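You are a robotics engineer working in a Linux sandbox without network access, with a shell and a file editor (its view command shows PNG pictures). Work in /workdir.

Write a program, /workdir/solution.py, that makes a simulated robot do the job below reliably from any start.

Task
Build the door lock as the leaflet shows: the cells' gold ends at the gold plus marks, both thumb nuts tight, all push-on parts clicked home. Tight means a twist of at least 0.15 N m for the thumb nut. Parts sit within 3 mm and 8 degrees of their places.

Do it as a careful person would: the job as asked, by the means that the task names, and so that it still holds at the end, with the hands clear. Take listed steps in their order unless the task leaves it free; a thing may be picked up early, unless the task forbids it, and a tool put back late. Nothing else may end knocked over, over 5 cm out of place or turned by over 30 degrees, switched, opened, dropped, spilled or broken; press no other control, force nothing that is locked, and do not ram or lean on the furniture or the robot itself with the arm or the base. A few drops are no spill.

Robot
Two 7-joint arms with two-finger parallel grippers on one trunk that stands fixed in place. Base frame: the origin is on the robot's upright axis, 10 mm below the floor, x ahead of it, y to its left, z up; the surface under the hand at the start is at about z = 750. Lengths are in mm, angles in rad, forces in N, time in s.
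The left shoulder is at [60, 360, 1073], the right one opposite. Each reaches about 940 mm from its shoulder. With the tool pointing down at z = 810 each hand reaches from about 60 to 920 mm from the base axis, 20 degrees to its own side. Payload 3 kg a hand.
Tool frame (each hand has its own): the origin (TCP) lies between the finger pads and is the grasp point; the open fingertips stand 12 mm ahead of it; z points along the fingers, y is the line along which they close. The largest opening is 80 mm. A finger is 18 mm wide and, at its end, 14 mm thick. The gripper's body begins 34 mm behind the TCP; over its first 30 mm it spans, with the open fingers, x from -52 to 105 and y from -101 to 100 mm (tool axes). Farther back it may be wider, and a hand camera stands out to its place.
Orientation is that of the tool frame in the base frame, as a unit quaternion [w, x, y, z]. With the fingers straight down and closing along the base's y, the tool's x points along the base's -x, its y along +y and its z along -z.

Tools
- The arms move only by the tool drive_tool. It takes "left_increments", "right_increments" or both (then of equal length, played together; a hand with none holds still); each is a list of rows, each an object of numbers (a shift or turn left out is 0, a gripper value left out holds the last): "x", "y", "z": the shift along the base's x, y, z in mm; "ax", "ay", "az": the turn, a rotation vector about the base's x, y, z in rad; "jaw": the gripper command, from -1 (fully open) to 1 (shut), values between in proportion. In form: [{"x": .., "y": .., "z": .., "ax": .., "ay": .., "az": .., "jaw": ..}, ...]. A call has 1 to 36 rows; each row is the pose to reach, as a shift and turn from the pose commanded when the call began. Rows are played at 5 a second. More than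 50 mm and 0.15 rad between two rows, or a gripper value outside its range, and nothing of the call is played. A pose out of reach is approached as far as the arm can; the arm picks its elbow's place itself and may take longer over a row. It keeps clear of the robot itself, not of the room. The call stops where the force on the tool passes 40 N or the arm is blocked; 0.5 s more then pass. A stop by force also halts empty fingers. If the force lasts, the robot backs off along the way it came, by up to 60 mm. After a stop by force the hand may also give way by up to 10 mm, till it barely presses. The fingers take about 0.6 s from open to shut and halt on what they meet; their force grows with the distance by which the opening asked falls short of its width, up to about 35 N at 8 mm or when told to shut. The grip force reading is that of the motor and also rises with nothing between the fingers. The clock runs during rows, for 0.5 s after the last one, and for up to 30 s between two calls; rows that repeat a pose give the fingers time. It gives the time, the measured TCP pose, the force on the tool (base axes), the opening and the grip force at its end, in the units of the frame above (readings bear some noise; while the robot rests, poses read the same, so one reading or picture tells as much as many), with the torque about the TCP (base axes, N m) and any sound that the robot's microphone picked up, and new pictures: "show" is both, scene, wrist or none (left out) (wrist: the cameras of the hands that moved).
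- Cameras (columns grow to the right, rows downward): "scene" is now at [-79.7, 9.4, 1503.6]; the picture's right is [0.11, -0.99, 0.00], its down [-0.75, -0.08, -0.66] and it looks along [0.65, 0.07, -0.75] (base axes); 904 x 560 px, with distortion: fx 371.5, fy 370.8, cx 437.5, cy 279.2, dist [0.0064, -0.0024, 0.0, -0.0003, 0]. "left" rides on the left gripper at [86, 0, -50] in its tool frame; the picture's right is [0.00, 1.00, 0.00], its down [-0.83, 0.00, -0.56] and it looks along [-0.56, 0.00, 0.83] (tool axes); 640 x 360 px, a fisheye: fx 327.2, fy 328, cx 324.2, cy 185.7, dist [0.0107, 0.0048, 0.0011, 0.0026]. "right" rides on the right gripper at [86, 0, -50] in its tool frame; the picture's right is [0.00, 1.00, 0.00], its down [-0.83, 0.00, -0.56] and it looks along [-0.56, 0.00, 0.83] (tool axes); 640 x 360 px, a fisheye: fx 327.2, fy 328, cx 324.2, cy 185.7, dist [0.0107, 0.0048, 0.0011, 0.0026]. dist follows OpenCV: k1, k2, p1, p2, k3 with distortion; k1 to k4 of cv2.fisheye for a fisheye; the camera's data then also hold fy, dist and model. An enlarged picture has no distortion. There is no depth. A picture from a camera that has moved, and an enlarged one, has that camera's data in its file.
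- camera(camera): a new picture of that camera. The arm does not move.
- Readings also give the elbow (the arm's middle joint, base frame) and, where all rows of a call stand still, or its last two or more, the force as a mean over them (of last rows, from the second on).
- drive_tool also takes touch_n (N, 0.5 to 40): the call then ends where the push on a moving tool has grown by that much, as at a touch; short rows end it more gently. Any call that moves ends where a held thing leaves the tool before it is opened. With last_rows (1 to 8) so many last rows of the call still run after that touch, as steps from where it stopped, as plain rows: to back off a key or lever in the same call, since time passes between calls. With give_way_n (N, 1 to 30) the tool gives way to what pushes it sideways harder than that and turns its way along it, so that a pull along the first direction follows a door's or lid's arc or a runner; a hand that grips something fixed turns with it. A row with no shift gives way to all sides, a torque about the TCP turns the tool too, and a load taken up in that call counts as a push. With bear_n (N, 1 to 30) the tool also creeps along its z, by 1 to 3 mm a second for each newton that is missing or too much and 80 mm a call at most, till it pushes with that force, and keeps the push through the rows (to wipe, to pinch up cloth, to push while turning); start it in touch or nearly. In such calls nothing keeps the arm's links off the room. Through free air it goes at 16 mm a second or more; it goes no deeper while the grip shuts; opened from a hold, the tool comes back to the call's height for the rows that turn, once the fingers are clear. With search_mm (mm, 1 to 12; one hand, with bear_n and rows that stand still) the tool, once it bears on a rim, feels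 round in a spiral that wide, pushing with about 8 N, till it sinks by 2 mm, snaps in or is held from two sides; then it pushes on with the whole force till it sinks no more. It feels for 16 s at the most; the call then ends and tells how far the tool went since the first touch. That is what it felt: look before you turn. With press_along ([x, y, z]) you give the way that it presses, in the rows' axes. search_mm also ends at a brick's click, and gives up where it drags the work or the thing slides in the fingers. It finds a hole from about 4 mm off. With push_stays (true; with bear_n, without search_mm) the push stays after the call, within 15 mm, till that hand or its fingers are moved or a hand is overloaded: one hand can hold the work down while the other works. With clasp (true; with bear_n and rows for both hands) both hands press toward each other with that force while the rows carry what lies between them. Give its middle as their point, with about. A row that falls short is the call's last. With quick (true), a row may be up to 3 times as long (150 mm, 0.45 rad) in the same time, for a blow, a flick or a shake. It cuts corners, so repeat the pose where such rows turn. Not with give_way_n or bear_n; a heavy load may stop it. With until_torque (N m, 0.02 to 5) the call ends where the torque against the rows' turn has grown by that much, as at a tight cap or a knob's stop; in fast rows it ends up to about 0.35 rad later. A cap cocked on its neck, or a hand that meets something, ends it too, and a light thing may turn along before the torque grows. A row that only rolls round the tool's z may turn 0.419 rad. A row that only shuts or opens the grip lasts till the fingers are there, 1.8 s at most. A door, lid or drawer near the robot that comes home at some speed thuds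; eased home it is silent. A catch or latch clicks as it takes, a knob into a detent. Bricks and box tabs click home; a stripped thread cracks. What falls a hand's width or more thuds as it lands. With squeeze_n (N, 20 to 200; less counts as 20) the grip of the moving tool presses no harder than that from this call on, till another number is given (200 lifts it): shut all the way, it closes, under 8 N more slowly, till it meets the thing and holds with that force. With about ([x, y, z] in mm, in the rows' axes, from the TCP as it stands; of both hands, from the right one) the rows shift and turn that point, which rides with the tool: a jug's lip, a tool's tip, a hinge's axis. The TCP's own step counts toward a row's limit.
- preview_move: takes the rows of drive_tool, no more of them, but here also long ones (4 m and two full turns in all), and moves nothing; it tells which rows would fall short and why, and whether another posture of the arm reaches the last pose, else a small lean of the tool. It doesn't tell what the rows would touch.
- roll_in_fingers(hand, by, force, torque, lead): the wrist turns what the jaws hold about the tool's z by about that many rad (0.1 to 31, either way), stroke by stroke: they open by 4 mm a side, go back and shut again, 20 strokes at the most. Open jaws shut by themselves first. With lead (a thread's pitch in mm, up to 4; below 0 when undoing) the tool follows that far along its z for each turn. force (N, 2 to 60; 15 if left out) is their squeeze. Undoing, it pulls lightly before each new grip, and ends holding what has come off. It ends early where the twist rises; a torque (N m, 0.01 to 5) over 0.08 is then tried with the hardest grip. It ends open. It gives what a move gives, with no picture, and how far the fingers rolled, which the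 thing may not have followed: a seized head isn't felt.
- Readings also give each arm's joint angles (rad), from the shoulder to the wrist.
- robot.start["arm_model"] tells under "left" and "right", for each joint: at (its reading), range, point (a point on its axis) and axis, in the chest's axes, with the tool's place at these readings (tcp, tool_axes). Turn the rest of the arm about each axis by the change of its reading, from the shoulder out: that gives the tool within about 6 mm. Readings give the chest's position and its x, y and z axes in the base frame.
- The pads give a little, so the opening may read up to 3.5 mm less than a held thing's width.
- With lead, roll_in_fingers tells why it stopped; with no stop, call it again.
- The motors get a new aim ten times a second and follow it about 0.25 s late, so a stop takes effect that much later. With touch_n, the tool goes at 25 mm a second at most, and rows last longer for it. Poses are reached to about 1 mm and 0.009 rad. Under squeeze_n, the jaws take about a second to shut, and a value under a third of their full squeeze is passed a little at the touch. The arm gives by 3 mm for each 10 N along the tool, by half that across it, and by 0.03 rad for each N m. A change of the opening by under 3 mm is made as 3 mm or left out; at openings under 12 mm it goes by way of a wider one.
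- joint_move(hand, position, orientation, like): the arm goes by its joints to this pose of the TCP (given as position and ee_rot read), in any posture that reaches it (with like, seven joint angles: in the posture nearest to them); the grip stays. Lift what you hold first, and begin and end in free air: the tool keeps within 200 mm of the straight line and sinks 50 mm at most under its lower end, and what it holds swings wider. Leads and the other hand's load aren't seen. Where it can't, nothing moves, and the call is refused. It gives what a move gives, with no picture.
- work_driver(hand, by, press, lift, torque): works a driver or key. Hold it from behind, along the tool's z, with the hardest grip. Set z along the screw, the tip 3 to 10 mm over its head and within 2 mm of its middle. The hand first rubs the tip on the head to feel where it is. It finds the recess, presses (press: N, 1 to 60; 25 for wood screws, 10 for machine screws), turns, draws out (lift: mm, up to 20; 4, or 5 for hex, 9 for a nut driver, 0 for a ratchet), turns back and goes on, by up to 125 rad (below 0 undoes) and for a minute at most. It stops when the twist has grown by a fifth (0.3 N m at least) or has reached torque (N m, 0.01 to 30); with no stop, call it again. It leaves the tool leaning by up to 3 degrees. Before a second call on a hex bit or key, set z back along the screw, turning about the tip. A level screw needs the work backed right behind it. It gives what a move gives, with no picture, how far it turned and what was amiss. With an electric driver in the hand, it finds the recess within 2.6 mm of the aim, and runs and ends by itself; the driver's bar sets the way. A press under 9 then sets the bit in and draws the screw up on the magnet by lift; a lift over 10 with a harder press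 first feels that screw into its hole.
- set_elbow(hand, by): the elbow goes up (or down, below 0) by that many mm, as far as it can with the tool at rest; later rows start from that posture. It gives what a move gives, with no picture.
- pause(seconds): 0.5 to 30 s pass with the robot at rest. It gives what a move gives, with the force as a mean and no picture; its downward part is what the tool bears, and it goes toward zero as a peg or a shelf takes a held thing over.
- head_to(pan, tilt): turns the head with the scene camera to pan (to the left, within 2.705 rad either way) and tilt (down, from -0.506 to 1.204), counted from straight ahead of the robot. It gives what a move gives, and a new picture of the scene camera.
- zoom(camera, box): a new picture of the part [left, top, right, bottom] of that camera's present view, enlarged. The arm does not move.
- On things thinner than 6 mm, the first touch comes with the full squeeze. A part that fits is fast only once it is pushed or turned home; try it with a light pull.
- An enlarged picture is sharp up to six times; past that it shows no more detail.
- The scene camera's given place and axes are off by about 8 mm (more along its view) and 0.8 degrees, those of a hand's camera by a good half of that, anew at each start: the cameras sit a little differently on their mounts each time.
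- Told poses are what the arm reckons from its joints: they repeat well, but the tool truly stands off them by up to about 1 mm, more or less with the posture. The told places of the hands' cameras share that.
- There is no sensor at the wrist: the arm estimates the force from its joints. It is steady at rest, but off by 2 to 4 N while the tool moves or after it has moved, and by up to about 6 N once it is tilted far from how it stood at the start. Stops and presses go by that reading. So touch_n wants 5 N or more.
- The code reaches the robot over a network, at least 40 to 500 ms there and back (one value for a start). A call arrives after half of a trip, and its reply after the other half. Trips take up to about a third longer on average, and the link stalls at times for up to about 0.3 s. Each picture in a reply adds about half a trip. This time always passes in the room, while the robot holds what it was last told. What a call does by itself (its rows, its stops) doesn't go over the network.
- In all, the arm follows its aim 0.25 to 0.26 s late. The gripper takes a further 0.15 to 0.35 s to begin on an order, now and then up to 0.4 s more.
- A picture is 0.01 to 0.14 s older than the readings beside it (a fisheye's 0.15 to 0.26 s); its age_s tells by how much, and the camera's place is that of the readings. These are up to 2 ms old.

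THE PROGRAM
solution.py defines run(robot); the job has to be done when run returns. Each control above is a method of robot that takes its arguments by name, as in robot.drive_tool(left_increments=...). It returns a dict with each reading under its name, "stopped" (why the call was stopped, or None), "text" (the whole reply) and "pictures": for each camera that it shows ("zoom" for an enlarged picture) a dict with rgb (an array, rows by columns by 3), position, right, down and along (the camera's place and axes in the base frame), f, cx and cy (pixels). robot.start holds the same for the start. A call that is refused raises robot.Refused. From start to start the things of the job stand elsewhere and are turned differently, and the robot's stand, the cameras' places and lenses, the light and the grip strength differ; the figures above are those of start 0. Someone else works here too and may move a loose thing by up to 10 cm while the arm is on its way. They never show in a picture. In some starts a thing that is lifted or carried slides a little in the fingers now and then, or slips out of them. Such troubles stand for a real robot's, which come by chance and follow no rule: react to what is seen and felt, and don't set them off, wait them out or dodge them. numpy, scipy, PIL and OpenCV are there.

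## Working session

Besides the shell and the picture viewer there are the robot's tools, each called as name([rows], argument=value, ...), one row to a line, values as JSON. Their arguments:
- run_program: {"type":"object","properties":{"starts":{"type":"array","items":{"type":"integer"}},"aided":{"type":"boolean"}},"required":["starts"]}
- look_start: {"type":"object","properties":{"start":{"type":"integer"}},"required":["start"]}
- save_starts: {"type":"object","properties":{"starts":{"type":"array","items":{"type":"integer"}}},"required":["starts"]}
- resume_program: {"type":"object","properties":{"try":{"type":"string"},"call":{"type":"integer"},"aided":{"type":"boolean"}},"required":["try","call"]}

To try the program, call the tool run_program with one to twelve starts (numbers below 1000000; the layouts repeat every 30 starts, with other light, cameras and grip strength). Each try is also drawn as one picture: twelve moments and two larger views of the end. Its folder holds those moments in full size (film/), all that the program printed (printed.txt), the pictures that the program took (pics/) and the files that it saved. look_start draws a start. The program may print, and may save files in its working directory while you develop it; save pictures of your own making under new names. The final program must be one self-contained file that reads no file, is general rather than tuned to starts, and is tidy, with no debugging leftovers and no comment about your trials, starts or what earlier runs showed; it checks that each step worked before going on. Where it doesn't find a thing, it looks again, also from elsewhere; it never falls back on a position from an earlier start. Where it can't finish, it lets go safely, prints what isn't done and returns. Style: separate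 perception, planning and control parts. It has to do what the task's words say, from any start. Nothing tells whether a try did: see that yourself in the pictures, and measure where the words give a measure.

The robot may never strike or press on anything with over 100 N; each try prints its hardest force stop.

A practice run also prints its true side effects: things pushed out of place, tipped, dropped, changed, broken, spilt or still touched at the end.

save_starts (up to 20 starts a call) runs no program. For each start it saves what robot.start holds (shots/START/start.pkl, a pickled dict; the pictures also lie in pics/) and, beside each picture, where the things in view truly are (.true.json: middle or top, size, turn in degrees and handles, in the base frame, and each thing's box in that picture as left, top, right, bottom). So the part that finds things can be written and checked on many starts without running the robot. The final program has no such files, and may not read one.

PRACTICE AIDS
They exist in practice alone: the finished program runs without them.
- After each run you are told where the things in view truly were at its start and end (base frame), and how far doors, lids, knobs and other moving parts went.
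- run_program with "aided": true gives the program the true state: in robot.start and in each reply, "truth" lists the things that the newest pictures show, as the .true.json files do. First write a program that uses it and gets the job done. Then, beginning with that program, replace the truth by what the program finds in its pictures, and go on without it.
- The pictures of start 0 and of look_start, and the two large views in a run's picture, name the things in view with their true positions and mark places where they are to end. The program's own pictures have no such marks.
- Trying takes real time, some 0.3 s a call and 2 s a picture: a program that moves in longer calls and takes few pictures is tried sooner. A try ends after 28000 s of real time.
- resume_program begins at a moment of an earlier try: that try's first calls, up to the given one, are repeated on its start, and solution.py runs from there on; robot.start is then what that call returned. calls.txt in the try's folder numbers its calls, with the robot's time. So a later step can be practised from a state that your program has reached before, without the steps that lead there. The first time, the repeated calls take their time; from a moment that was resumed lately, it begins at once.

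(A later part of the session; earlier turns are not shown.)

```bash
cd /workdir && cat src/e_survey.py src/f_search.py src/g_scene.py
```

```text
# Ranges of hue (degrees), saturation and brightness.
COLOURS = {"red": ((-25, 18), (0.45, 1), (0.25, 2)), "gold": ((14, 65), (0.36, 1), (0.2, 2)),
           "green": ((85, 178), (0.3, 1), (0.15, 2)), "blue": ((180, 250), (0.36, 1), (0.35, 2)),
           "black": ((-30, 330), (0, 0.45), (0, 0.42)), "grey": ((-30, 330), (0, 0.3), (0.25, 2)),
           "white": ((-30, 330), (0, 0.25), (0.5, 2)), "paper": ((-30, 330), (0, 0.25), (0.72, 2))}


def has_colour(rgb, names):
    """Which of the pixels, 0 to 1 with white at 1, have one of the named colours."""
    hsv = cv2.cvtColor(np.float32(rgb).reshape(1, -1, 3), cv2.COLOR_RGB2HSV).reshape(rgb.shape)
    hsv[..., 0] = (hsv[..., 0] + 30) % 360 - 30
    ranges = [np.transpose(COLOURS[name]) for name in names]
    return np.any([np.all((hsv >= low) & (hsv <= high), axis=-1) for low, high in ranges], axis=0)


def colours_on(view, body, places):
    """The colours of those of the body's places that are in sight, with white at 1."""
    colours = view.colours(view.project(body.to_world(places))) / view.camera.white
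    return colours[view.shows(body, places)]


def colour_match(view, kind, body, unseen=0.0):
    """The share of the kind's patches that show their colour where the body is."""
    seen = {name: colours_on(view, body, places) for name, places in kind.patches.items()}
    return np.mean([np.mean(has_colour(colours, [name])) for name, colours in seen.items() if len(colours)] or unseen)


@dataclass(eq=False)
class Part:
    """A thing of a known kind, and how well its edges and colours were borne out when it was seen."""
    kind: Kind
    body: Body
    support: float = 1.0
    colour: float = 1.0

    @property
    def merit(self):
        return self.support + 0.7 * self.colour

    @property
    def close_merit(self):
        """The merit in a close view, where edges tell more and glare spoils colours."""
        return self.support + 0.2 * self.colour


def sighting(view, kind, guess, spreads):
    body, share = fit_body([view], guess, spreads)
    return Part(kind, body, share, colour_match(view, kind, body))


def spot(view, kind, guesses, radius, spreads):
    """The best sighting of the kind, turned about the upright, within radius of one of the guessed bodies."""
    size, period = guesses[0].radius, kind.repeat if guesses[0].is_upright else HALF_TURN
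    view = view.around(guesses[0].middle, 1.1 * size + radius)
    grain = max(0.8, size / 35)
    count = int(period * size / (4 * grain)) + 1
    yaws = period * wrap(np.arange(count) / count, 1)
    ranked = search_level(view, [guess.turned(turn(Z * yaw)) for guess in guesses for yaw in yaws], radius, grain)[:12]
    ranked.sort(key=lambda found: -found[0] - 0.3 * colour_match(view, kind, found[1]))
    return max((sighting(view, kind, body, spreads) for _, body in ranked[:2]), key=lambda part: part.merit)


def spot_again(view, part):
    """A new sighting of the part from close by. Glare and shadows may draw a fit aside, so others are tried next to it."""
    seen = spot(view, part.kind, [part.body], 12, (3, 3, 1, 0.002, 0.002, 0.1))
    level = shifted(seen.body.pose, Z * (part.body.position - seen.body.position))
    guesses = [part.body] + [seen.body.at(level @ pose(Y * shift)) for shift in (-3, 0, 3)]
    others = [sighting(view, part.kind, guess, (0.6, 0.6, 0.7, 0.002, 0.002, 0.02)) for guess in guesses]
    return max(seen, *others, key=lambda part: part.close_merit)


def stitch(pictures):
    """Joins enlarged pictures of one camera into one picture."""
    focal = pictures[0]["f"]
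    spans = [(np.array([(0, 0), p["rgb"].shape[1::-1]]) - (p["cx"], p["cy"])) * focal / p["f"] for p in pictures]
    low, high = np.min(spans, axis=(0, 1)), np.max(spans, axis=(0, 1))
    size = tuple(int(length) for length in high - low)
    rgb = np.zeros((size[1], size[0], 3), np.uint8)
    for picture, span in zip(pictures, spans):
        matrix = np.c_[np.eye(2) * focal / picture["f"], span[0] - low]
        cv2.warpAffine(picture["rgb"], matrix, size, rgb, borderMode=cv2.BORDER_TRANSPARENT)
    return dict(pictures[0], rgb=rgb, cx=-low[0], cy=-low[1])


def regions(mask, least=30):
    """The pixels of each connected region of the mask, the largest first."""
    _, labels, stats, _ = cv2.connectedComponentsWithStats(mask.astype(np.uint8), connectivity=4)
    found = [np.argwhere(labels[top:top + height, left:left + width] == label)[:, ::-1] + (left, top)
             for label, (left, top, width, height, area) in enumerate(stats) if label and area >= least]
    return sorted(found, key=len, reverse=True)


def hull_mask(pixels, shape):
    hull = cv2.convexHull(np.round(pixels).astype(np.int32))
    return cv2.fillConvexPoly(np.zeros(shape, np.uint8), hull, 1).astype(bool)


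LEAFLET_LEAN = 0.46


class Survey:
    """The table as the head's camera shows it: where it is bare, and what lies on it."""
    SHRINK = 2

    def __init__(self, view, level):
        self.view, self.level = view, level
        rgb = cv2.GaussianBlur(view.rgb, (0, 0), 1.2)[::self.SHRINK, ::self.SHRINK].astype(np.float32)
        brightness = rgb.min(axis=2)
        view.camera.white = np.median(rgb[brightness >= np.percentile(brightness, 97)], axis=0)
        self.rgb = rgb / view.camera.white
        contrast = self._contrast(rgb)
        bare = np.linalg.norm(contrast, axis=2) < 1
        self.shadow = (contrast[..., 0] < 0) & (np.linalg.norm(contrast * (0.25, 0.6, 0.6), axis=2) < 1)
        rim = cv2.convexHull(regions(cv2.erode(bare.astype(np.uint8), np.ones((7, 7))))[0])[:, 0]
        self.table, self.table_rim = hull_mask(rim, bare.shape), self._on_table(rim)
        self.unexplained = self.table & ~bare
        self.leaflet = self._leaflet()

    @staticmethod
    def _contrast(rgb):
        """How each pixel differs in brightness and tint from the table, whose tone changes slowly across the picture."""
        red, green, blue = np.log(rgb + 12).transpose(2, 0, 1)
        tone = np.dstack([(red + green + blue) / 0.66, (blue - red) / 0.1, (2 * green - red - blue) / 0.1])
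        height, width = red.shape
        usual = np.median(tone[height // 3:height * 3 // 4, width // 3:width * 2 // 3], axis=(0, 1))
        for limit in (1.5, 1.2, 1.0):
            bare = np.linalg.norm(tone - usual, axis=2) < limit
            sums = cv2.resize(np.dstack([tone * bare[..., None], bare]), None, fx=0.125, fy=0.125, interpolation=cv2.INTER_AREA)
            sums = cv2.resize(cv2.GaussianBlur(sums, (0, 0), 4), (width, height))
            usual = sums[..., :3] / (sums[..., 3:] + 1e-6)
        return tone - usual

    def _on_table(self, pixels, height=0.0):
        return self.view.on_level(np.asarray(pixels) * self.SHRINK, self.level + height)

    def _leaflet(self):
        """The leaflet with the room behind it, leaning back from its lower edge, as a list of no or one body."""
        papers = regions(self.unexplained & has_colour(self.rgb, ["paper"]), least=1500)
        if not papers:
            return []
        columns = np.unique(papers[0][:, 0])
        rim = np.array([(column, papers[0][papers[0][:, 0] == column, 1].max()) for column in columns])
        half = len(rim) // 2
        slope = np.median((rim[-half:, 1] - rim[:half, 1]) / (rim[-half:, 0] - rim[:half, 0]))
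        line = slope * columns + np.median(rim[:, 1] - slope * columns)
        ends = np.c_[columns, line + 3][np.abs(rim[:, 1] - line) < 2][[0, -1]]
        above = papers[0][papers[0][:, 1] < np.interp(papers[0][:, 0], columns, line)]
        self._explain(np.vstack([above, ends]))
        left, right = self._on_table(ends)
        wall = Shape().box(0, 150, -3, norm(left - right) + 3, 0, 340, show="").placed(pose(rotation=turn(Y * LEAFLET_LEAN)))
        return [Body(wall, flat_pose(*right, np.arctan2(right[0] - left[0], left[1] - right[1])))]

    def _explain(self, pixels):
        self.unexplained &= cv2.dilate(hull_mask(pixels, self.table.shape).astype(np.uint8), np.ones((5, 5))) == 0

    def _outline(self, body):
        return self.view.project(body.to_world(body.shape.outline(body.to_own(self.view.eye))[0])) / self.SHRINK

    def _sightings(self, kind, tilt, scales):
        """The best sighting of the kind, so tilted, in each region that has its colours and is large enough."""
        mask = np.zeros(self.table.shape, np.uint8)
        mask[self.unexplained] = has_colour(self.rgb[self.unexplained], kind.patches)
        model = Body(kind.shape, pose(rotation=turn(Y * tilt)), np.mean(scales)).resting_on(0)
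        spreads = (5, 5, 0.1, 0.002, 0.002, 0.1, 1e-4 + np.ptp(scales) / 3)
        for region in regions(cv2.morphologyEx(mask, cv2.MORPH_CLOSE, np.ones((3, 3)))):
            points = self._on_table(region, model.middle[2])
            guess = shifted(model.pose, (points.min(axis=0) + points.max(axis=0)) / 2 - model.middle)
            outline = np.float32(self._outline(model.at(guess)))
            colours = self.rgb[region[:, 1], region[:, 0]]
            if len(region) < 0.3 * cv2.contourArea(cv2.convexHull(outline)):
                continue
            if not all(has_colour(colours, [name]).any() for name in kind.patches):
                continue
            surplus = cv2.minEnclosingCircle(np.float32(region))[1] - cv2.minEnclosingCircle(outline)[1]
            radius = abs(surplus) * self.SHRINK * self.view.pixel_size(guess[:3, 3]) + 8
            yield spot(self.view, kind, [Body(kind.shape, guess, scale) for scale in scales], radius, spreads)

    def find(self, kinds, scales):
        """A part of each of the kinds that shows, upright or lying; a kind may be listed several times."""
        wanted, found = list(kinds), []
        sightings = [part for kind in dict.fromkeys(kinds) for tilt in kind.postures for part in self._sightings(kind, tilt, scales)]
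        for part in sorted(sightings, key=lambda part: -part.merit):
            outline = self._outline(part.body)
            free = np.mean(self.unexplained[hull_mask(outline, self.table.shape)])
            if part.kind in wanted and part.merit > (1.24 if part.kind.shiny else 0.9) and free > 0.5:
                wanted.remove(part.kind)
                found.append(part)
                self._explain(outline)
        return found

    def clutter(self, height=14):
        """A box round each thing that is still unexplained."""
        boxes, mask = [], np.uint8(self.unexplained & ~self.shadow)
        for region in regions(cv2.morphologyEx(mask, cv2.MORPH_OPEN, np.ones((5, 5))), 60):
            (x, y), (length, width), angle = cv2.minAreaRect(np.float32(self._on_table(region, height / 3)[:, :2]))
            shape = Shape().box(-length / 2, length / 2, -width / 2, width / 2, 0, height, show="")
            boxes.append(Body(shape, flat_pose(x, y, self.level, np.radians(angle))))
        return boxes



def orientations(kind, step):
    """Rotations, about step apart, that cover all the ways in which a part of the kind can lie."""
    def round_about(angle, length):
        return stations(0, length + 1e-6, step)[:-1] * angle / (length + 1e-6)

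    pitches, spins = stations(0, np.pi / 2, step), (0, HALF_TURN)
    if kind is not CELL:
        pitches, spins = np.r_[pitches, np.pi / 2 + pitches[1:]], round_about(kind.symmetry, kind.symmetry)
    return [Rotation.from_euler("ZYZ", (yaw, pitch, spin)).as_matrix()
            for pitch in pitches for yaw in round_about(FULL_TURN, FULL_TURN * np.sin(pitch)) for spin in spins]


def leading(scored, count, apart):
    """The bodies of the best (score, body) pairs, as far as they are apart from each other."""
    kept = []
    for _, body in sorted(scored, key=lambda pair: -pair[0]):
        if len(kept) < count and all(apart(body, other) for other in kept):
            kept.append(body)
    return kept


def fit_apart(views, body):
    """Fits the body to views from different postures of the arm, which disagree a little. Returns the views made to agree, and it."""
    for shift, angle in ((1.0, 0.08), (0.4, 0.03)):
        frame = pose(body.middle)
        misses = np.array([fit_body([view], body, (shift,) * 3 + (angle / 3,) * 3, frame)[0].middle for view in views]) - body.middle
        views = [view.moved(misses.mean(axis=0) - miss) for view, miss in zip(views, misses)]
        body = body.at(shifted(body.pose, misses.mean(axis=0)))
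        body, _ = fit_body(views, body, (0.3,) * 3 + (angle,) * 3, frame)
    return views, body


class ClueMap(EdgeMap):
    """An edge map for the search for one kind. Its colours count too; edges that known bodies account for count little."""

    def __init__(self, view, shrink, reach, kind, known):
        super().__init__(view, shrink, reach)
        coloured = np.float32(has_colour(view.smooth / view.camera.white, kind.patches))
        coloured = cv2.resize(coloured, None, fx=1 / self.shrink, fy=1 / self.shrink, interpolation=cv2.INTER_AREA)
        self.tint = np.pad(coloured, (self.reach, self.reach + 2))
        borders = np.abs(cv2.GaussianBlur(self.tint, (0, 0), 1.5) - 0.5) < 0.3 * set(kind.patches).isdisjoint(CASE.patches)
        for body in known:
            cells = self._cells(body, 9000) + (0, self.reach, self.reach)
            layer, u, v = cells[~borders[cells[:, 2], cells[:, 1]]].T
            for turned, right, down in product((-1, 0, 1), repeat=3):
                near = (layer + turned) % self.DIRECTIONS, v + down, u + right
                self.layers[near] = np.minimum(self.layers[near], 0.15)

    def scores(self, body):
        pixels = self.view.project(body.skin[::len(body.shape.skin) // 50 | 1])
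        cells = np.clip(pixels, 0, self.view.size - 1) // self.shrink
        return super().scores(body) + 0.4 * self._tally(self.tint[None], np.c_[0 * cells[:, 0], cells].astype(int))


class Hunt:
    """The search, in views from several sides, for a part that may lie any way up among the known bodies."""
    RADIUS, HEIGHT = 50, 48

    def __init__(self, views, lost, known, level):
        self.views, self.kind, self.last, self.known, self.level = views, lost.kind, lost.body, known, level
        self.grain = max(1.0, lost.body.radius / 13)
        self.sketch = replace(lost.body, shape=lost.body.shape.blank()) if lost.kind.teeth else lost.body

    def _slider(self, middle, radius, heights, grain):
        """A function that tries the part, in a given rotation, at every place near middle, and gives the best score and body."""
        span = stations(-radius, radius, 0.8 * grain)
        places = np.array(list(product(middle[0] + span, middle[1] + span, stations(*heights, 1.2 * grain))))
        lookups = []
        for view in self.views:
            shifts = view.project(places) - view.project(middle)
            clues = ClueMap(view, grain / view.pixel_size(middle), np.abs(shifts).max(), self.kind, self.known)
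            lookups.append((clues, *(np.round(shifts / clues.shrink).astype(int) + clues.reach).T))

        def slide(rotation):
            body = self.sketch.at(pose(rotation=rotation[:3, :3]))
            body = body.at(shifted(body.pose, middle - body.middle))
            scores = sum(clues.scores(body)[v, u] for clues, u, v in lookups)
            scores[places[:, 2] < middle[2] - body.bottom + self.level - 2 * grain] = 0
            return scores.max(), body.at(shifted(body.pose, places[scores.argmax()] - middle))

        return slide

    def _apart(self, body, other):
        return norm(offset(self.kind.alike(body, other.pose).pose, other.pose)[3:]) > 0.4

    def _guesses(self, middle):
        """The likeliest few ways for the part to lie about there."""
        doubt, random = 0.55 * self.last.radius, np.random.default_rng(0)
        slide = self._slider(middle, doubt, (middle[2] - doubt, middle[2] + doubt), self.grain)
        scored = [slide(rotation) for rotation in orientations(self.kind, 0.35)]
        for count, spread in ((20, 0.12), (10, 0.06)):
            jolts = [np.eye(3), *turn(random.normal(0, spread, (20, 3)))]
            scored = [slide(jolt @ body.pose[:3, :3]) for body in leading(scored, count, self._apart) for jolt in jolts]
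        return leading(scored, 4, self._apart)

    def _overlap(self, body):
        """How much deeper than the fits' errors allow the body reaches into the table, the case's floor or a known body."""
        below = np.array([(*body.middle[:2], self.level + FLOOR / 2)])
        ground = self.level + FLOOR * any(other.distance(below) < 0 for other in self.known)
        return max(0, ground - body.bottom - 2.5, *(-other.distance(body.skin[::3]) - 1.5 for other in self.known))

    def _examine(self, guess):
        """Fits the guess. Returns how much speaks for it, and the part."""
        views, spreads = [view.behind(*self.known) for view in self.views], (self.grain,) * 3 + (0.08,) * 3
        fits = [fit_body(views, self.last.at(guess.pose @ flat_pose(0, 0, 0, k * self.kind.repeat / 3)), spreads, pose(guess.middle))
                for k in range(3 if self.kind.teeth else 1)]
        views, body = fit_apart(views, max(fits, key=lambda fit: fit[1])[0])
        quality, overlap = likeness(views, body), self._overlap(body)
        inside = body.middle + 0.7 * (body.skin[::9] - body.middle)
        tinted = np.mean([has_colour(view.colours(view.project(inside)) / view.camera.white, self.kind.patches) for view in views])
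        colour = (tinted + np.mean([colour_match(view, self.kind, body, unseen=tinted) for view in views])) / 2
        in_sight = np.mean([len(view.edges_of(body)[0]) for view in views]) / len(body.shape.edges)
        evidence = 2 * in_sight * (quality - 0.45) + 0.5 * colour - 0.05 * overlap
        return evidence, Part(self.kind, self.kind.alike(body, self.last.pose), quality - 0.05 * overlap, colour)

    def near(self, point):
        """The likeliest sighting of the part near the point: lying anyhow, or that turned over, or upright."""
        def likeliest():
            return max(tried, key=lambda pair: pair[0])[1]

        rough, fine = (self._slider(point, self.RADIUS, (self.level, self.level + self.HEIGHT), grain)
                       for grain in (1.8 * self.grain, self.grain))
        places = leading(map(rough, orientations(self.kind, 0.53)), 2, lambda a, b: norm(a.middle - b.middle) > 0.8 * a.radius)
        tried = [self._examine(guess) for place in places for guess in self._guesses(place.middle)]
        turned_over = [fine(likeliest().body.flipped(k * np.pi / 2).pose)[1] for k in (1, 2, 3)]
        upright = leading((fine(turn(Z * yaw)) for yaw in stations(0, self.kind.symmetry, 0.1)), 2, self._apart)
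        tried += map(self._examine, turned_over + upright)
        return likeliest()

    @staticmethod
    def convinces(part):
        return part.support > 0.62 if part.kind.shiny else part.support > 0.56 and part.colour > 0.5

class Scene:
    """What is known of the table: the lock as far as it is built, the loose parts, and all else that stands there."""

    def __init__(self):
        self.level, self.scale = 750.0, None
        self.lock = None
        self.seats, self.filled = [], {}        # filled holds the yaw in the case of each seated part
        self.loose, self.clutter, self.leaflet = [], [], []
        self.held = None
        self.stray = None                       # a part that may have fallen, as it was last seen
        self.tried = []                         # the tool's poses in the grips since a seat was last filled
        self.table_rim = np.array(grid((300, 900), (-600, 600), self.level))

    def lock_kind(self):
        """The case together with the parts in it."""
        members, patches = [], {}
        placed = [(seat.kind, flat_pose(*seat.place[:3], yaw)) for seat, yaw in self.filled.items()]
        for kind, frame in [(CASE, np.eye(4))] + placed:
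            members.append(kind.shape.placed(frame))
            for name in CASE.patches:
                patches.setdefault(name, []).extend(apply(frame, np.reshape(kind.patches.get(name, []), (-1, 3))))
        return replace(CASE, shape=Group(members), patches=patches)

    def _remodel(self):
        self.lock.kind = self.lock_kind()
        self.lock.body = replace(self.lock.body, shape=self.lock.kind.shape)

    def fill(self, seat, part, yaw):
        self.filled[seat], self.stray, self.tried = yaw, None, []
        self.loose.remove(part)
        self._remodel()

    def lose(self, part):
        """Notes that the part may have fallen or been moved. The lock is large enough to be found in any survey."""
        if part is not self.lock:
            self.stray = part

    def empty(self, seat, upside_down):
        """Counts the seat's part as a stray one."""
        body = self.seated(seat)
        self.stray = Part(seat.kind, body.flipped() if upside_down else body)
        del self.filled[seat]
        self._remodel()

    def adopt(self, seat):
        """Counts the stray part as seated if it lies in the seat."""
        miss = offset(seat.pose_in(self.lock.body), self.stray.body.pose)
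        askew = wrap(miss[5], seat.kind.symmetry) if seat.kind.symmetry else 0.0
        high = miss[2] > (2 if seat.fit == LOOSE else seat.entry)
        if self.stray.body.is_upright and norm(miss[:2]) < 2 and abs(askew) < 0.06 and not high:
            self.fill(seat, self.stray, offset(self.lock.body.pose, self.stray.body.pose)[5] - askew)

    def follow_lock(self, view, point, margin=None):
        """Notes where exactly the lock is, by a view of it round the point. Returns whether it showed.

        With a margin, the lock's known pose is kept unless the new one has that much more support.
        """
        frame, lock = pose(point), self.lock.body
        lock = lock.at(flat_pose(*lock.position[:2], self.level, yaw_of(lock.pose)))
        guesses = [lock.at(nudged(frame, np.r_[0, 0, 0, Z * yaw]) @ inverse(frame) @ lock.pose) for yaw in np.arange(-5, 6) * 0.02]
        fits = [fit_body([view], guess, (1.5, 1.5, 0.7, 0.003, 0.003, 0.015), frame)
                for guess in (lock, search_level(view, guesses, 10)[0][1])]
        body, share = fits[1] if fits[1][1] > fits[0][1] + 0.01 else fits[0]
        if likeness([view], body) < 0.43:
            return False
        if margin is None or share > fit_body([view], self.lock.body, POSTURE_SPREADS, frame)[1] + margin:
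            lock = body.at(flat_pose(*body.position, yaw_of(body.pose)))
            self.lock.body = lock.at(shifted(lock.pose, point - lock.to_world(body.to_own(point))))
        return True

    def seated(self, seat):
        """The body of the part that fills the seat."""
        lock = self.lock.body
        place = flat_pose(*np.multiply(seat.place[:3], lock.scale), self.filled[seat])
        return Body(seat.kind.shape, lock.pose @ place, lock.scale)

    def top_of(self, seat):
        return self.seated(seat).to_world(Z * seat.kind.shape.corners[:, 2].max())

    def lies_open(self, seat):
        return self.lock.body.distance([self.top_of(seat) + Z * 2]) > 0

    def neighbours(self, seat):
        """The bodies of the lock other than the seat's own part."""
        return [replace(self.lock.body, shape=CASE.shape)] + [self.seated(other) for other in self.filled if other is not seat]

    def take_in(self, view):
        """Finds everything anew in a view of the whole table."""
        survey = Survey(view, self.level)
        scales = [self.scale] if self.scale else (0.92, 0.96, 1, 1.04, 1.08)
        locks = survey.find([self.lock_kind()], scales)
        wanted = [seat.kind for seat in self.seats if seat not in self.filled]
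        self.loose = survey.find([kind for kind in wanted if kind in COVERS], scales)
        self.loose += survey.find([kind for kind in wanted if kind not in COVERS], scales)
        self.clutter, self.leaflet, self.table_rim = survey.clutter(), survey.leaflet, survey.table_rim
        self.lock = locks[0] if locks else self.lock

    def parts_for(self, seat):
        """The parts that can fill the seat. A stray one has to be dealt with before all others."""
        parts = [part for part in self.loose if part.kind is seat.kind]
        return [self.stray] if self.stray else sorted(parts, key=lambda part: -part.merit)

    def doubles(self):
        """The loose parts of which one may be the stray one: those of its kind, unless one of these is missing."""
        parts = [part for part in self.loose if part.kind is self.stray.kind]
        return parts if len(parts) == sum(seat.kind is self.stray.kind for seat in self.seats if seat not in self.filled) else []

    def hideouts(self):
        """The places to look for the stray part, the likeliest first."""
        def by_distance(points):
            return sorted(points, key=lambda point: norm(point - last))

        last, places = self.stray.body.middle, []
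        sighted = [part.body.middle for part in self.doubles()]
        unexplained = [body.middle for body in self.clutter]
        in_lock = self.lock.body.to_world(grid((-70, 0, 70), (-28, 28), 0))
        for place in by_distance(sighted)[:1] + by_distance([*unexplained, *in_lock, last]):
            if all(norm((place - other)[:2]) > 25 for other in places):
                places.append(np.r_[place[:2], self.level + 15])
        return places

    def found(self, part):
        """Notes where the stray part is."""
        if self.doubles():
            self.loose.remove(min(self.doubles(), key=lambda double: norm(double.body.middle - part.body.middle)))
        if part.body.is_upright:
            part.body = part.body.levelled()
        self.loose.append(part)
        self.stray = part

    def bodies(self, but=None):
        """What stands on the table."""
        return [part.body for part in [self.lock] + self.loose if part not in (None, but, self.held)] + self.clutter + self.leaflet

    def around(self, part):
        """The bodies that a hand at the part has to mind; what the part rests on is below the fingers."""
        outline = part.body.skin[::5]
        return [body for body in self.bodies() if body not in self.clutter or body.distance(outline) > 5]
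```

```bash
cd /workdir && cat src/m_control.py dev/trace.py dev/lib.py dev/show.py dev/t.sh dev/mk.sh
```

```text
# =====================================================================================
# Control
# =====================================================================================

class Setback(Exception):
    """A step did not go as planned; the job looks again and takes it up anew."""


class Rig:
    """The robot, with its latest readings and a count of the parts heard to click home, less those that popped out."""

    def __init__(self, robot):
        self.robot, self.reading, self.clicks = robot, robot.start, 0

    def move(self, control, **arguments):
        try:
            self.reading = getattr(self.robot, control)(**arguments)
        except self.robot.Refused as refusal:
            raise Setback(f"a move was refused: {refusal}")
        sounds = " ".join(line for line in self.reading["text"].splitlines() if line.startswith("heard"))
        self.clicks += sounds.count("snap") + sounds.count("click") - sounds.count("pop")
        return self.reading

    def zoom(self, camera, box):
        return self.robot.zoom(camera=camera, box=[float(edge) for edge in box])["pictures"]["zoom"]


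class Head:
    def __init__(self, rig):
        self.rig, self.camera = rig, Camera()

    def look(self, pan, tilt):
        """A view of the whole table, joined from enlarged pictures."""
        lens = self.rig.move("head_to", pan=pan, tilt=tilt)["pictures"]["scene"]
        columns = np.linspace(*np.clip(lens["cx"] + lens["f"] * np.array((-0.94, 0.94)), 3, lens["rgb"].shape[1] - 3), 5)
        rows = lens["cy"] + lens["f"] * np.linspace(-0.27, 0.33, 3)
        boxes = [(left - 3, top - 2, right + 3, bottom + 2)
                 for left, right in zip(columns, columns[1:]) for top, bottom in zip(rows, rows[1:])]
        return View(stitch([self.rig.zoom("scene", box) for box in boxes]), self.camera)


class Arm:
    """One arm with its gripper and its camera."""
    STIFFNESS = 2.7         # N for each mm by which the aim lies below what the tool presses on
    SIDE_GIVE = 0.15        # mm by which the arm gives to a side force of 1 N

    def __init__(self, rig, name):
        self.rig, self.name = rig, name
        side = 1 if name == "left" else -1
        self.reach, self.camera = Reach(side), Camera()
        self.rest, self.rest_joints = tool_pose((420, 500 * side, 1120), 0.0), None
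        self.aim = self.pose        # the pose last commanded, from which rows count
        self.is_shut = False
        self.lens = rig.reading["pictures"][name]
        self.mount = inverse(self.pose) @ View(self.lens, self.camera).told

    def read(self, name):
        return np.array(self.rig.reading[f"{self.name}_{name}"], float)

    @property
    def pose(self):
        return pose(self.read("position"), Rotation.from_quat(np.roll(self.read("ee_rot"), -1)).as_matrix())

    @property
    def width(self):
        return float(self.read("width"))

    @property
    def grips(self):
        return self.is_shut and self.width > 2.5

    @property
    def fingers(self):
        return Body(fingers_shape(self.width), self.pose)

    def _pixels(self, points, camera):
        local = apply(inverse(camera), points)
        angle = np.arctan2(np.linalg.norm(local[:, :2], axis=1), local[:, 2])
        return (self.lens["cx"], self.lens["cy"]) + self.lens["f"] * angle[:, None] * unit(local[:, :2])

    def sees(self, points, tool, blockers):
        """Which of the points the camera would show with the tool at that pose."""
        camera = nudged(tool @ self.mount, self.camera.mount_error)
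        pixels = self._pixels(points, camera)
        hidden = np.any([blocker.hides(points, camera[:3, 3], -0.25) for blocker in blockers], axis=0)
        return np.all((pixels > 0) & (pixels < self.lens["rgb"].shape[1::-1]), axis=1) & ~hidden

    def look(self, points, margin=10):
        """An enlarged view round the points."""
        pixels = self._pixels(points, nudged(self.pose @ self.mount, self.camera.mount_error))
        size = np.array(self.lens["rgb"].shape[1::-1])
        low, high = np.clip(pixels.min(axis=0), 0, size), np.clip(pixels.max(axis=0), 0, size)
        half = np.clip((high - low) / 2 + margin, 50, (230, size[1] / 2 - 1))
        middle = np.clip((low + high) / 2, half, size - half)
        return View(self.rig.zoom(self.name, np.r_[middle - half, middle + half]), self.camera, [self.fingers])

    def _drive(self, changes, opening=None, **guards):
        """Plays shifts and turns from the aim. Returns why the arm stopped short, or None."""
        jaw = {} if opening is None else {"jaw": float(np.clip(1 - opening / 40, -1, 1))}
        rows = [dict(zip(("x", "y", "z", "ax", "ay", "az"), change.tolist()), **jaw) for change in changes]
        stopped = self.rig.move("drive_tool", **{f"{self.name}_increments": rows}, **guards)["stopped"]
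        self.is_shut, last = self.is_shut if opening is None else opening == 0, changes[-1]
        self.aim = self.pose if stopped else pose(self.aim[:3, 3] + last[:3], turn(last[3:]) @ self.aim[:3, :3])
        return stopped

    def follow(self, poses, opening=None, **guards):
        for first in range(0, len(poses), 21):
            changes = [np.r_[target[:3, 3] - self.aim[:3, 3], turn_vector(target @ inverse(self.aim))]
                       for target in poses[first:first + 21]]
            if stopped := self._drive(changes, opening, **guards):
                return stopped

    def glide(self, *targets, opening=None, step=40.0, **guards):
        """Moves through free air by way of the targets, and checks the arrival."""
        for _ in range(3):
            poses = [tool for start, end in zip((self.aim, *targets), targets) for tool in self.reach.path(start, end, step)]
            if stopped := self.follow(poses + poses[-1:], opening, **guards):
                raise Setback(f"the {self.name} arm was stopped: {stopped}")
            miss = offset(self.aim, self.pose)
            if norm(miss[:3]) < 1.5 and norm(miss[3:]) < 0.02:
                return
            self.aim, targets = self.pose, targets[-1:]
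        raise Setback(f"the {self.name} arm fell short of its aim")

    def approach(self, tool, step):
        """Moves to the pose with care. A touch just short of it counts as arrival."""
        try:
            self.glide(tool, step=step, touch_n=10)
        except Setback:
            if norm(offset(self.pose, tool)[:3]) > 3:
                raise

    def settle(self):
        """At rest, takes up the posture that the arm first had there, since the elbow wanders during work."""
        if self.rest_joints is None:
            self.rest_joints = self.read("joint angles")
        if np.abs(self.read("joint angles") - self.rest_joints).max() > 0.5:
            self.rig.move("joint_move", hand=self.name, position=self.rest[:3, 3].tolist(), like=self.rest_joints.tolist(),
                          orientation=np.roll(Rotation.from_matrix(self.rest[:3, :3]).as_quat(), 1).tolist())
            self.aim = self.pose

    def rise(self, height, step=20.0):
        self.glide(shifted(self.aim, Z * height), step=step)

    def open(self, opening):
        self._drive([np.zeros(6)], opening)

    def shut(self):
        self.open(0)
        return self.width

    def lower(self, depth):
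        """Goes down slowly till it touches something. Returns whether it did."""
        return bool(self.follow([shifted(self.aim, -Z * step) for step in np.arange(1, depth + 1)], touch_n=7))

    def feel_round(self):
        """Bears lightly on the rim that it has met, and feels round for the way in."""
        self._drive([np.zeros(6)] * 3, bear_n=7, search_mm=3)
        self.aim = self.pose

    def sink(self, level, slack):
        """Lowers the tool toward the level, feeling for the way if need be. Returns whether it came within slack of it."""
        for attempt in range(3):
            if attempt:
                self.feel_round()
            self.lower(self.pose[2, 3] - level + 3)
            if self.pose[2, 3] - level < slack:
                return True
        return False

    def press(self, force):
        """Presses down harder by steps, giving way to the side, till the force is reached or something clicks; then lets up."""
        at_rest, clicks = self.read("ft_force"), self.rig.clicks
        for _ in range(9):
            push = self.read("ft_force") - at_rest
            if self.rig.clicks > clicks or push[2] > force - 1.5:
                break
            step = np.r_[self.SIDE_GIVE * push[:2], -min(3, (force - push[2]) / self.STIFFNESS)]
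            if self.follow([shifted(self.aim, step)]):
                break
        self.follow([self.pose])

    def roll(self, angle, rise=0.0):
        """Turns the hand about the upright through the TCP."""
        shares = np.linspace(0, 1, int(abs(angle) / 0.39) + 2)[1:]
        if stopped := self._drive([np.r_[Z * rise, Z * angle] * share for share in shares]):
            raise Setback(f"the {self.name} arm was stopped: {stopped}")

    def twist(self, torque):
        """Turns what is between the fingers clockwise and lets go. Returns whether it withstood the torque."""
        reply = self.rig.move("roll_in_fingers", hand=self.name, by=4.0, force=60, torque=torque, lead=PITCH)
        self.aim = self.pose
        return "torque asked for" in (reply["stopped"] or "")



# ---- dev tracing (not part of the final program) ----
import pickle, sys, time, os, traceback
np.set_printoptions(precision=2, suppress=True, linewidth=200)
_T = dict(n=0, job=None, t0=time.time(), k=0); _log = open('trace.txt', 'w', buffering=1); os.makedirs('fits', exist_ok=True); os.makedirs('state', exist_ok=True)
_print = print
def log(*a): _print(f"#{_T['n']} {_T['job'].rig.reading['clock']:.0f}s", *a, file=_log)
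def print(*a):
    log(*a)
    if not str(a[0]).startswith('  '): _print(f"#{_T['n']}", str(a[0]).replace('Setback in fitting the', '')[:60]) if not str(a[0]).startswith('Setback') else None
_KN = {k.name: k for k in list(globals().values()) if isinstance(k, Kind)}
def _name(shape): return next((k.name for k in _KN.values() if k.shape is shape), 'lock' if isinstance(shape, Group) else '?')
class _Robot:
    def __init__(s, r): s.r, s.start, s.Refused = r, r.start, r.Refused
    def __getattr__(s, name):
        def f(**a):
            out = getattr(s.r, name)(**a); _T['n'] += 1
            ex = [l for l in out['text'].split('\n') if l.startswith(('heard', 'stopped')) and 'changed by as much' not in l]
            if ex: log('   !', name, ' | '.join(ex)[:250])
            if out.get('stopped') and a.get('touch_n') == 10: h = 'left' if 'left_increments' in a else 'right'; log('   touched', [m.aim[:3, 3] + [a[h + '_increments'][-1][k] for k in 'xyz'] - out[h + '_position'] for m in _T['job'].arms.values() if m.name == h][0].round(1), _T['job'].rig.reading[h + '_ft_force'], out[h + '_ft_force'], out['stopped'])
            if any('left the tool' in l for l in ex): L = _T['job'].load; log('   DROP', L and L.part.kind.name, out[(L.arm.name if L else 'left') + '_position'])
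            if 'truth' in out: _T['truth'] = out['truth']
            return out
        return f
_fit = fit_body
def _keep(tag, views, body, out, spreads, frame):
    j = _T['job']; f = f"fits/{_T['n']:04d}_{tag}.pkl"
    V = [(dict(v.picture, rgb=cv2.imencode('.jpg', v.rgb, [1, 93])[1]), v.camera.mount_error, v.camera.white.copy(), [(_name(b.shape), b.pose, b.scale, b.shape.boxes[2][0][1] * 2 if _name(b.shape) == '?' else 0) for b in v.blockers]) for v in views]
    pickle.dump(dict(views=V, name=_name(body.shape), start=body.pose, end=out.pose, scale=body.scale, spreads=spreads, frame=frame, filled={j.scene.seats.index(s): y for s, y in j.scene.filled.items()}), open(f, 'wb'))
def fit_body(views, body, spreads, frame=None):
    out, share = _fit(views, body, spreads, frame); fr = sys._getframe(1)
    if fr.f_code.co_name in ('<genexpr>', '<listcomp>', 'sighting'): fr = fr.f_back
    if fr.f_code.co_qualname.startswith(('Job.', 'Scene.')):
        F = pose(body.position, body.pose[:3, :3]) if frame is None else frame; d = offset(F, out.pose @ inverse(body.pose) @ F)
        log('    ', fr.f_code.co_name, _name(body.shape), d[:3].round(1), (d[3:] * 1e3).round().astype(int), 'sup', round(share, 2)); _keep(fr.f_code.co_name, views, body, out, spreads, frame)
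    return out, share
_spot = spot_again
def spot_again(view, part):
    p = _spot(view, part)
    d = offset(part.body.pose, p.body.pose); log('     spot', part.kind.name, d[:3].round(1), round(d[5] * 1e3), 'sup', round(p.support, 2), 'col', round(p.colour, 2)); _keep('spot', [view], part.body, p.body, None, None)
    return p
def _wrap(cls, name, before=None, after=None):
    f = getattr(cls, name)
    def g(self, *a, **k):
        s = before(self, *a) if before else None
        r = f(self, *a, **k)
        if after: after(self, s, r, *a)
        return r
    setattr(cls, name, g)
def _state(j, seat):
    s = j.scene; log('==', j.scene.seats.index(seat), seat.kind.name, f"real {time.time() - _T['t0']:.0f}")
    pickle.dump(dict(seat=s.seats.index(seat), level=s.level, scale=s.scale, lock=s.lock.body.pose, filled={s.seats.index(k): y for k, y in s.filled.items()},
        parts=[(p.kind.name, p.body.pose) for p in [s.lock] + s.loose], boxes=[(b.shape.boxes, b.pose) for b in s.leaflet + s.clutter], rim=s.table_rim, n=_T['n'],
        head=(j.head.camera.mount_error, j.head.camera.white), reading={k: v for k, v in j.rig.reading.items() if k != 'pictures'},
        arms={a.name: (a.camera.mount_error, a.camera.white, a.aim, a.mount, dict(a.lens, rgb=a.lens['rgb'].shape)) for a in j.arms.values()}), open(f"state/{_T['n']}.pkl", 'wb'))
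_wrap(Job, 'install', _state)
_wrap(Job, 'carry_out', lambda j, m: log('  move', m.part.kind.name, j.arms[m.reach].name, m.part.body.position.round(), '->', 'seat' if m.seat else m.goal[:3, 3].round(), 'lean', round(norm(lean_of(m.part.body.pose @ m.grip.pose)), 2), 'cost', round(m.cost, 1), 'weak', round(m.grip.weakness, 1), 'w', round(m.grip.width), 'tilt', round(tilt_of(m.part.body.pose), 2), round(tilt_of(m.goal), 2)))
_wrap(Job, 'take', None, lambda j, s, r, m: log('     took', r, 'width', round(j.arms[m.reach].width - m.grip.width, 1), j.arms[m.reach].read('grasp_force')))
def _home():
    f = sys._getframe(1)
    while f and 'home' not in f.f_locals: f = f.f_back
    return f and f.f_locals['home']
_wrap(Arm, 'sink', lambda a, *_: log('       over', (a.pose - _home())[:3, 3].round(1)), lambda a, s, r, *_: log('     sunk', _T['job'].load.part.kind.name, r, (a.pose - _home())[:3, 3].round(1)))
_wrap(Job, 'survey', None, lambda j, s, r: log('  survey', len(j.scene.loose), 'of', len(j.scene.seats) - len(j.scene.filled), 'lock', round(j.scene.lock.merit, 2), [(p.kind.name, round(float(p.merit), 2)) for p in j.scene.loose if p.merit < 1.3]))
_wrap(Job, 'get_ready', None, lambda j, s, r: log('  ready', len(j.scene.loose), round(j.scene.level, 1), round(j.scene.scale, 3), [s.place[3] > 0 for s in j.scene.seats if s.kind is CELL], [(p.kind.name, round(float(p.merit), 2)) for p in j.scene.loose if p.merit < 1.3]))
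_wrap(Arm, 'twist', None, lambda a, s, r, t: log('     twist', r, a.rig.reading['stopped'], a.rig.reading.get('fingers rolled'), a.rig.reading.get('strokes'), a.read('joint angles')))
_wrap(Arm, 'settle', lambda a: a.read('joint angles'), lambda a, s, r: log('     settle', a.name, s, a.read('joint angles') if (s != a.read('joint angles')).any() else ''))
def _pack(v): return (dict(v.picture, rgb=cv2.imencode('.jpg', v.rgb, [1, 95])[1]), v.camera.mount_error, v.camera.white.copy(), [(_name(b.shape), b.pose, b.scale, b.shape.boxes[2][0][1] * 2 if _name(b.shape) == '?' else 0) for b in v.blockers])
def _hunted(h, t, r, point):
    j = _T['job']; log('  hunt', h.kind.name, point[:2].round(), f'{time.process_time() - t:.0f}s', r and f'at {(r.body.middle - Z * h.level).round()} tilt {tilt_of(r.body.pose):.2f} sup {r.support:.2f} col {r.colour:.2f}')
    pickle.dump(dict(views=[_pack(v) for v in h.views], name=h.kind.name, start=h.last.pose, end=(r.body if r else h.last).pose, found=r.support > .4, scale=h.last.scale, point=point, level=h.level, known=[(_name(b.shape), b.pose) for b in h.known],
        filled={j.scene.seats.index(s): y for s, y in j.scene.filled.items()}), open(f"fits/{_T['n']:04d}_hunt.pkl", 'wb'))
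_wrap(Hunt, 'near', lambda *a: time.process_time(), _hunted)
_wrap(Job, 'sighting_pose', None, lambda j, s, r, tool, p: norm(offset(tool, r)) > 1 and log('     sighting', offset(tool, r)[1].round()))
def _touch(tag):
    def after(a, s, r, *args):
        h = _home(); log('      ', tag, round(float(args[0]), 1), r, (a.pose - (s if h is None else h))[:3, 3].round(1), a.read('ft_force'))
    return after
_wrap(Arm, 'feel_round', None, lambda a, s, r: log('       feel 0 None', (a.pose - _home())[:3, 3].round(1), a.read('ft_force'), [l for l in a.rig.reading['text'].splitlines() if 'first touch' in l or 'search' in l][:1]))
_wrap(Arm, 'lower', lambda a, d: a.aim, _touch('lower')); _wrap(Arm, 'press', lambda a, d: a.aim, _touch('press'))
def _restore(robot):
    D = pickle.load(open(open('/workdir/dev/resume.txt').read().strip(), 'rb'))
    robot.start = dict(D['reading'], pictures={n: dict(v[4], rgb=np.zeros(v[4]['rgb'], np.uint8)) for n, v in D['arms'].items()})
    j = _T['job'] = Job(robot); s = j.scene; _T['n'] = D['n']
    for a in j.arms.values(): a.camera.mount_error, a.camera.white, a.aim, a.mount = D['arms'][a.name][:4]
    j.head.camera.mount_error, j.head.camera.white = D['head']
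    s.level, s.scale, s.table_rim, s.seats = D['level'], D['scale'], D['rim'], leaflet_seats([1, -1, 1, -1])
    P = [Part(_KN[n], Body(_KN[n].shape, p, s.scale)) for n, p in D['parts']]; s.lock, s.loose = P[0], P[1:]
    B = [Body(Shape().box(*np.c_[b[0][0], b[0][1]].ravel(), show=''), p) for b, p in D['boxes']]; s.leaflet, s.clutter = B[:1], B[1:]
    s.filled = {s.seats[k]: y for k, y in D['filled'].items()}; s._remodel()
    j.get_ready = lambda: None; inst = j.install
    j.install = lambda seat: None if s.seats.index(seat) < D['seat'] else inst(seat)
    return j
def run(robot):
    robot = _Robot(robot)
    j = _T['job'] = _restore(robot) if robot.start.get('clock', 1) > 0 else Job(robot)
    if 'HOOK' in globals(): HOOK(j)
    if 'STOP' in globals():
        inst = j.install; j.install = lambda seat: inst(seat) if j.scene.seats.index(seat) < STOP else None
    try: j.run()
    except Exception: log(traceback.format_exc()); _print(traceback.format_exc()[-400:])
    log('end real', round(time.time() - _T['t0']))
import sys,pickle,copy,glob,json,time,os
exec(''.join(open(f).read() for f in sorted(glob.glob('/workdir/src/[a-y]_*.py'))))
np.set_printoptions(precision=3,suppress=True,linewidth=170)
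def overlay(view,body,reach=0.3,up=1):
    im=cv2.resize(view.rgb,None,fx=up,fy=up,interpolation=cv2.INTER_CUBIC).copy()
    m=match_edges(view,body,reach); px=view.project(body.to_world(m.own)); ms=m.misses(body)
    for p,w,e,s in zip(px,m.weights,ms,m.pixel_size):
        c=(0,255,0) if w>0.1 and abs(e)<max(0.3,1.2*s) else (255,0,255)
        cv2.circle(im,tuple(np.round(((p+0.5)*up-0.5)*16).astype(int)),14,c,-1,cv2.LINE_AA,4)
    return im
_m=open('/workdir/dev/meas.py').read(); exec(_m[_m.index('def save'):_m.index('def refine')])
KN={k.name:k for k in list(globals().values()) if isinstance(k,Kind)}
def lock_shape(filled):
    s=Scene(); s.seats=leaflet_seats([1,-1,1,-1]); s.filled={s.seats[k]:y for k,y in filled.items()}; return s.lock_kind().shape
def load_fit(path):
    D=pickle.load(open(path,'rb'))
    def shp(n,w=0): return lock_shape(D['filled']) if n=='lock' else fingers_shape(w) if n=='?' else KN[n].shape
    V=[View(dict(p,rgb=cv2.imdecode(p['rgb'],1)),Camera(m,w),[Body(shp(n,o),P,s) for n,P,s,o in B]) for p,m,w,B in D['views']]
    return V,Body(shp(D['name']),D['start'],D['scale']),Body(shp(D['name']),D['end'],D['scale']),D
def refit(build,P,sets,reaches=(1.2,0.8,0.5,0.4,0.3,0.3),ps=1.0,gs=(1,1,.5,.004,.004,.02)):
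    """sets = [(views, body)]; fits shape parameters P (dict) + a pose per set"""
    keys=list(P); n=len(keys); x=np.zeros(n+6*len(sets)); sp=np.r_[[ps]*n,gs*len(sets)]
    @lru_cache(64)
    def shp(t): return build(**{k:P[k]+d for k,d in zip(keys,t)})
    def bods(x): return [Body(shp(tuple(x[:n])),nudged(b.pose,x[n+6*i:][:6]),b.scale) for i,(_,b) in enumerate(sets)]
    for r in reaches:
        M=[(i,match_edges(v,b,r)) for i,((V,_),b) in enumerate(zip(sets,bods(x))) for v in V]; N=len(bods(x)[0].shape.edges)
        def f(x):
            B=bods(x)
            if len(B[0].shape.edges)!=N: B=[Body(bods(x0)[0].shape,b.pose,b.scale) for b in B]
            return np.concatenate([replace(m,own=B[i].shape.outline(B[i].to_own(m.view.eye))[0][m.rows]).misses(B[i]) for i,m in M])
        x0=x; x=robust_step(f,np.concatenate([m.weights for _,m in M]),r,x,sp)
    print({k:round(float(P[k]+d),2) for k,d in zip(keys,x)},[round(float(support([match_edges(v,b,.3) for v in V],b)),2) for (V,_),b in zip(sets,bods(x))])
    return bods(x)
def load_pic(path):
    J=json.load(open(path[:-4]+'.json')); J['rgb']=cv2.imread(path)[...,::-1].copy(); return J
def load_state(path):
    D=pickle.load(open(path,'rb')); S=Scene(); S.level,S.scale,S.table_rim,S.seats=D['level'],D['scale'],D['rim'],leaflet_seats([1,-1,1,-1])
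    P=[Part(KN[n],Body(KN[n].shape,p,S.scale)) for n,p in D['parts'] if n in KN]; S.lock,S.loose=P[0],P[1:]
    B=[Body(Shape().box(*np.c_[b[0][0],b[0][1]].ravel(),show=''),p) for b,p in D['boxes']]; S.leaflet,S.clutter=B[:1],B[1:]
    S.filled={S.seats[k]:y for k,y in D['filled'].items()}; S._remodel()
    return S,D
def states(run): return sorted(glob.glob(f'/workdir/runs/{run}/state/*.pkl'),key=lambda f:int(f.split('/')[-1][:-4]))
def overviews(run):
    fs=sorted(glob.glob(f'/workdir/runs/{run}/pics/*_zoom.png'),key=lambda f:int(f.split('/')[-1].split('_')[0]))
    fs=[f for f in fs if json.load(open(f[:-4]+'.json'))['position'][2]>1400]
    return [fs[k:k+8] for k in range(0,len(fs),8)]
def first_scene(run):
    """the first state, surveyed anew with the present code"""
    S,D=load_state(states(run)[0]); lock=S.lock.body; v=View(stitch([load_pic(f) for f in overviews(run)[0]]),Camera(*D['head'])); S.take_in(v); S.lock.body=S.lock.body.at(lock.pose); return S,v
@lru_cache(None)
def _index(run): return {(round(J['cx'],1),round(J['cy'],1),round(J['position'][2])):f[:-5]+'.png' for f in glob.glob(run+'/pics/*_zoom.json') for J in [json.load(open(f))]}
def load_fit_png(path):
    V,a,b,D=load_fit(path); I=_index(path.split('/fits/')[0]); K=np.array(list(I))
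    def png(v): return list(I.values())[np.abs(K-(*v.centre,v.told[2,3])).sum(1).argmin()]
    return [View(dict(v.picture,rgb=cv2.imread(png(v))[...,::-1].copy()),v.camera,v.blockers) for v in V],a,b,D
import sys; sys.path.insert(0,'/workdir/dev')
from lib import *
ims=[]
for f in sys.argv[1:]:
    r,s,n=f.split('/'); V,a,b,D=load_fit(glob.glob(f'/workdir/runs/{r}_start{s}/fits/*{n}*.pkl')[0]); ims.append(cv2.resize(overlay(V[-1],b),(480,480),interpolation=cv2.INTER_AREA))
while len(ims)>3 and len(ims)%3: ims.append(ims[0]*0)
cv2.imwrite('/tmp/a.png',np.vstack([np.hstack(ims[k:k+3]) for k in range(0,len(ims),3)])[...,::-1])
#!/bin/bash
awk -v a=$2 -v b=$3 '{n=substr($1,2)+0} n>=a&&n<=b' /workdir/runs/$1/trace.txt | grep -v "${4:-settle\|follow_lock\|see_load}" | cut -c1-150; echo
#!/bin/bash
# mk.sh [devfile...] : solution.py = src + dev files
cd /workdir; cat src/*.py > solution.py; for f in "$@"; do cat dev/$f.py >> solution.py; done
```

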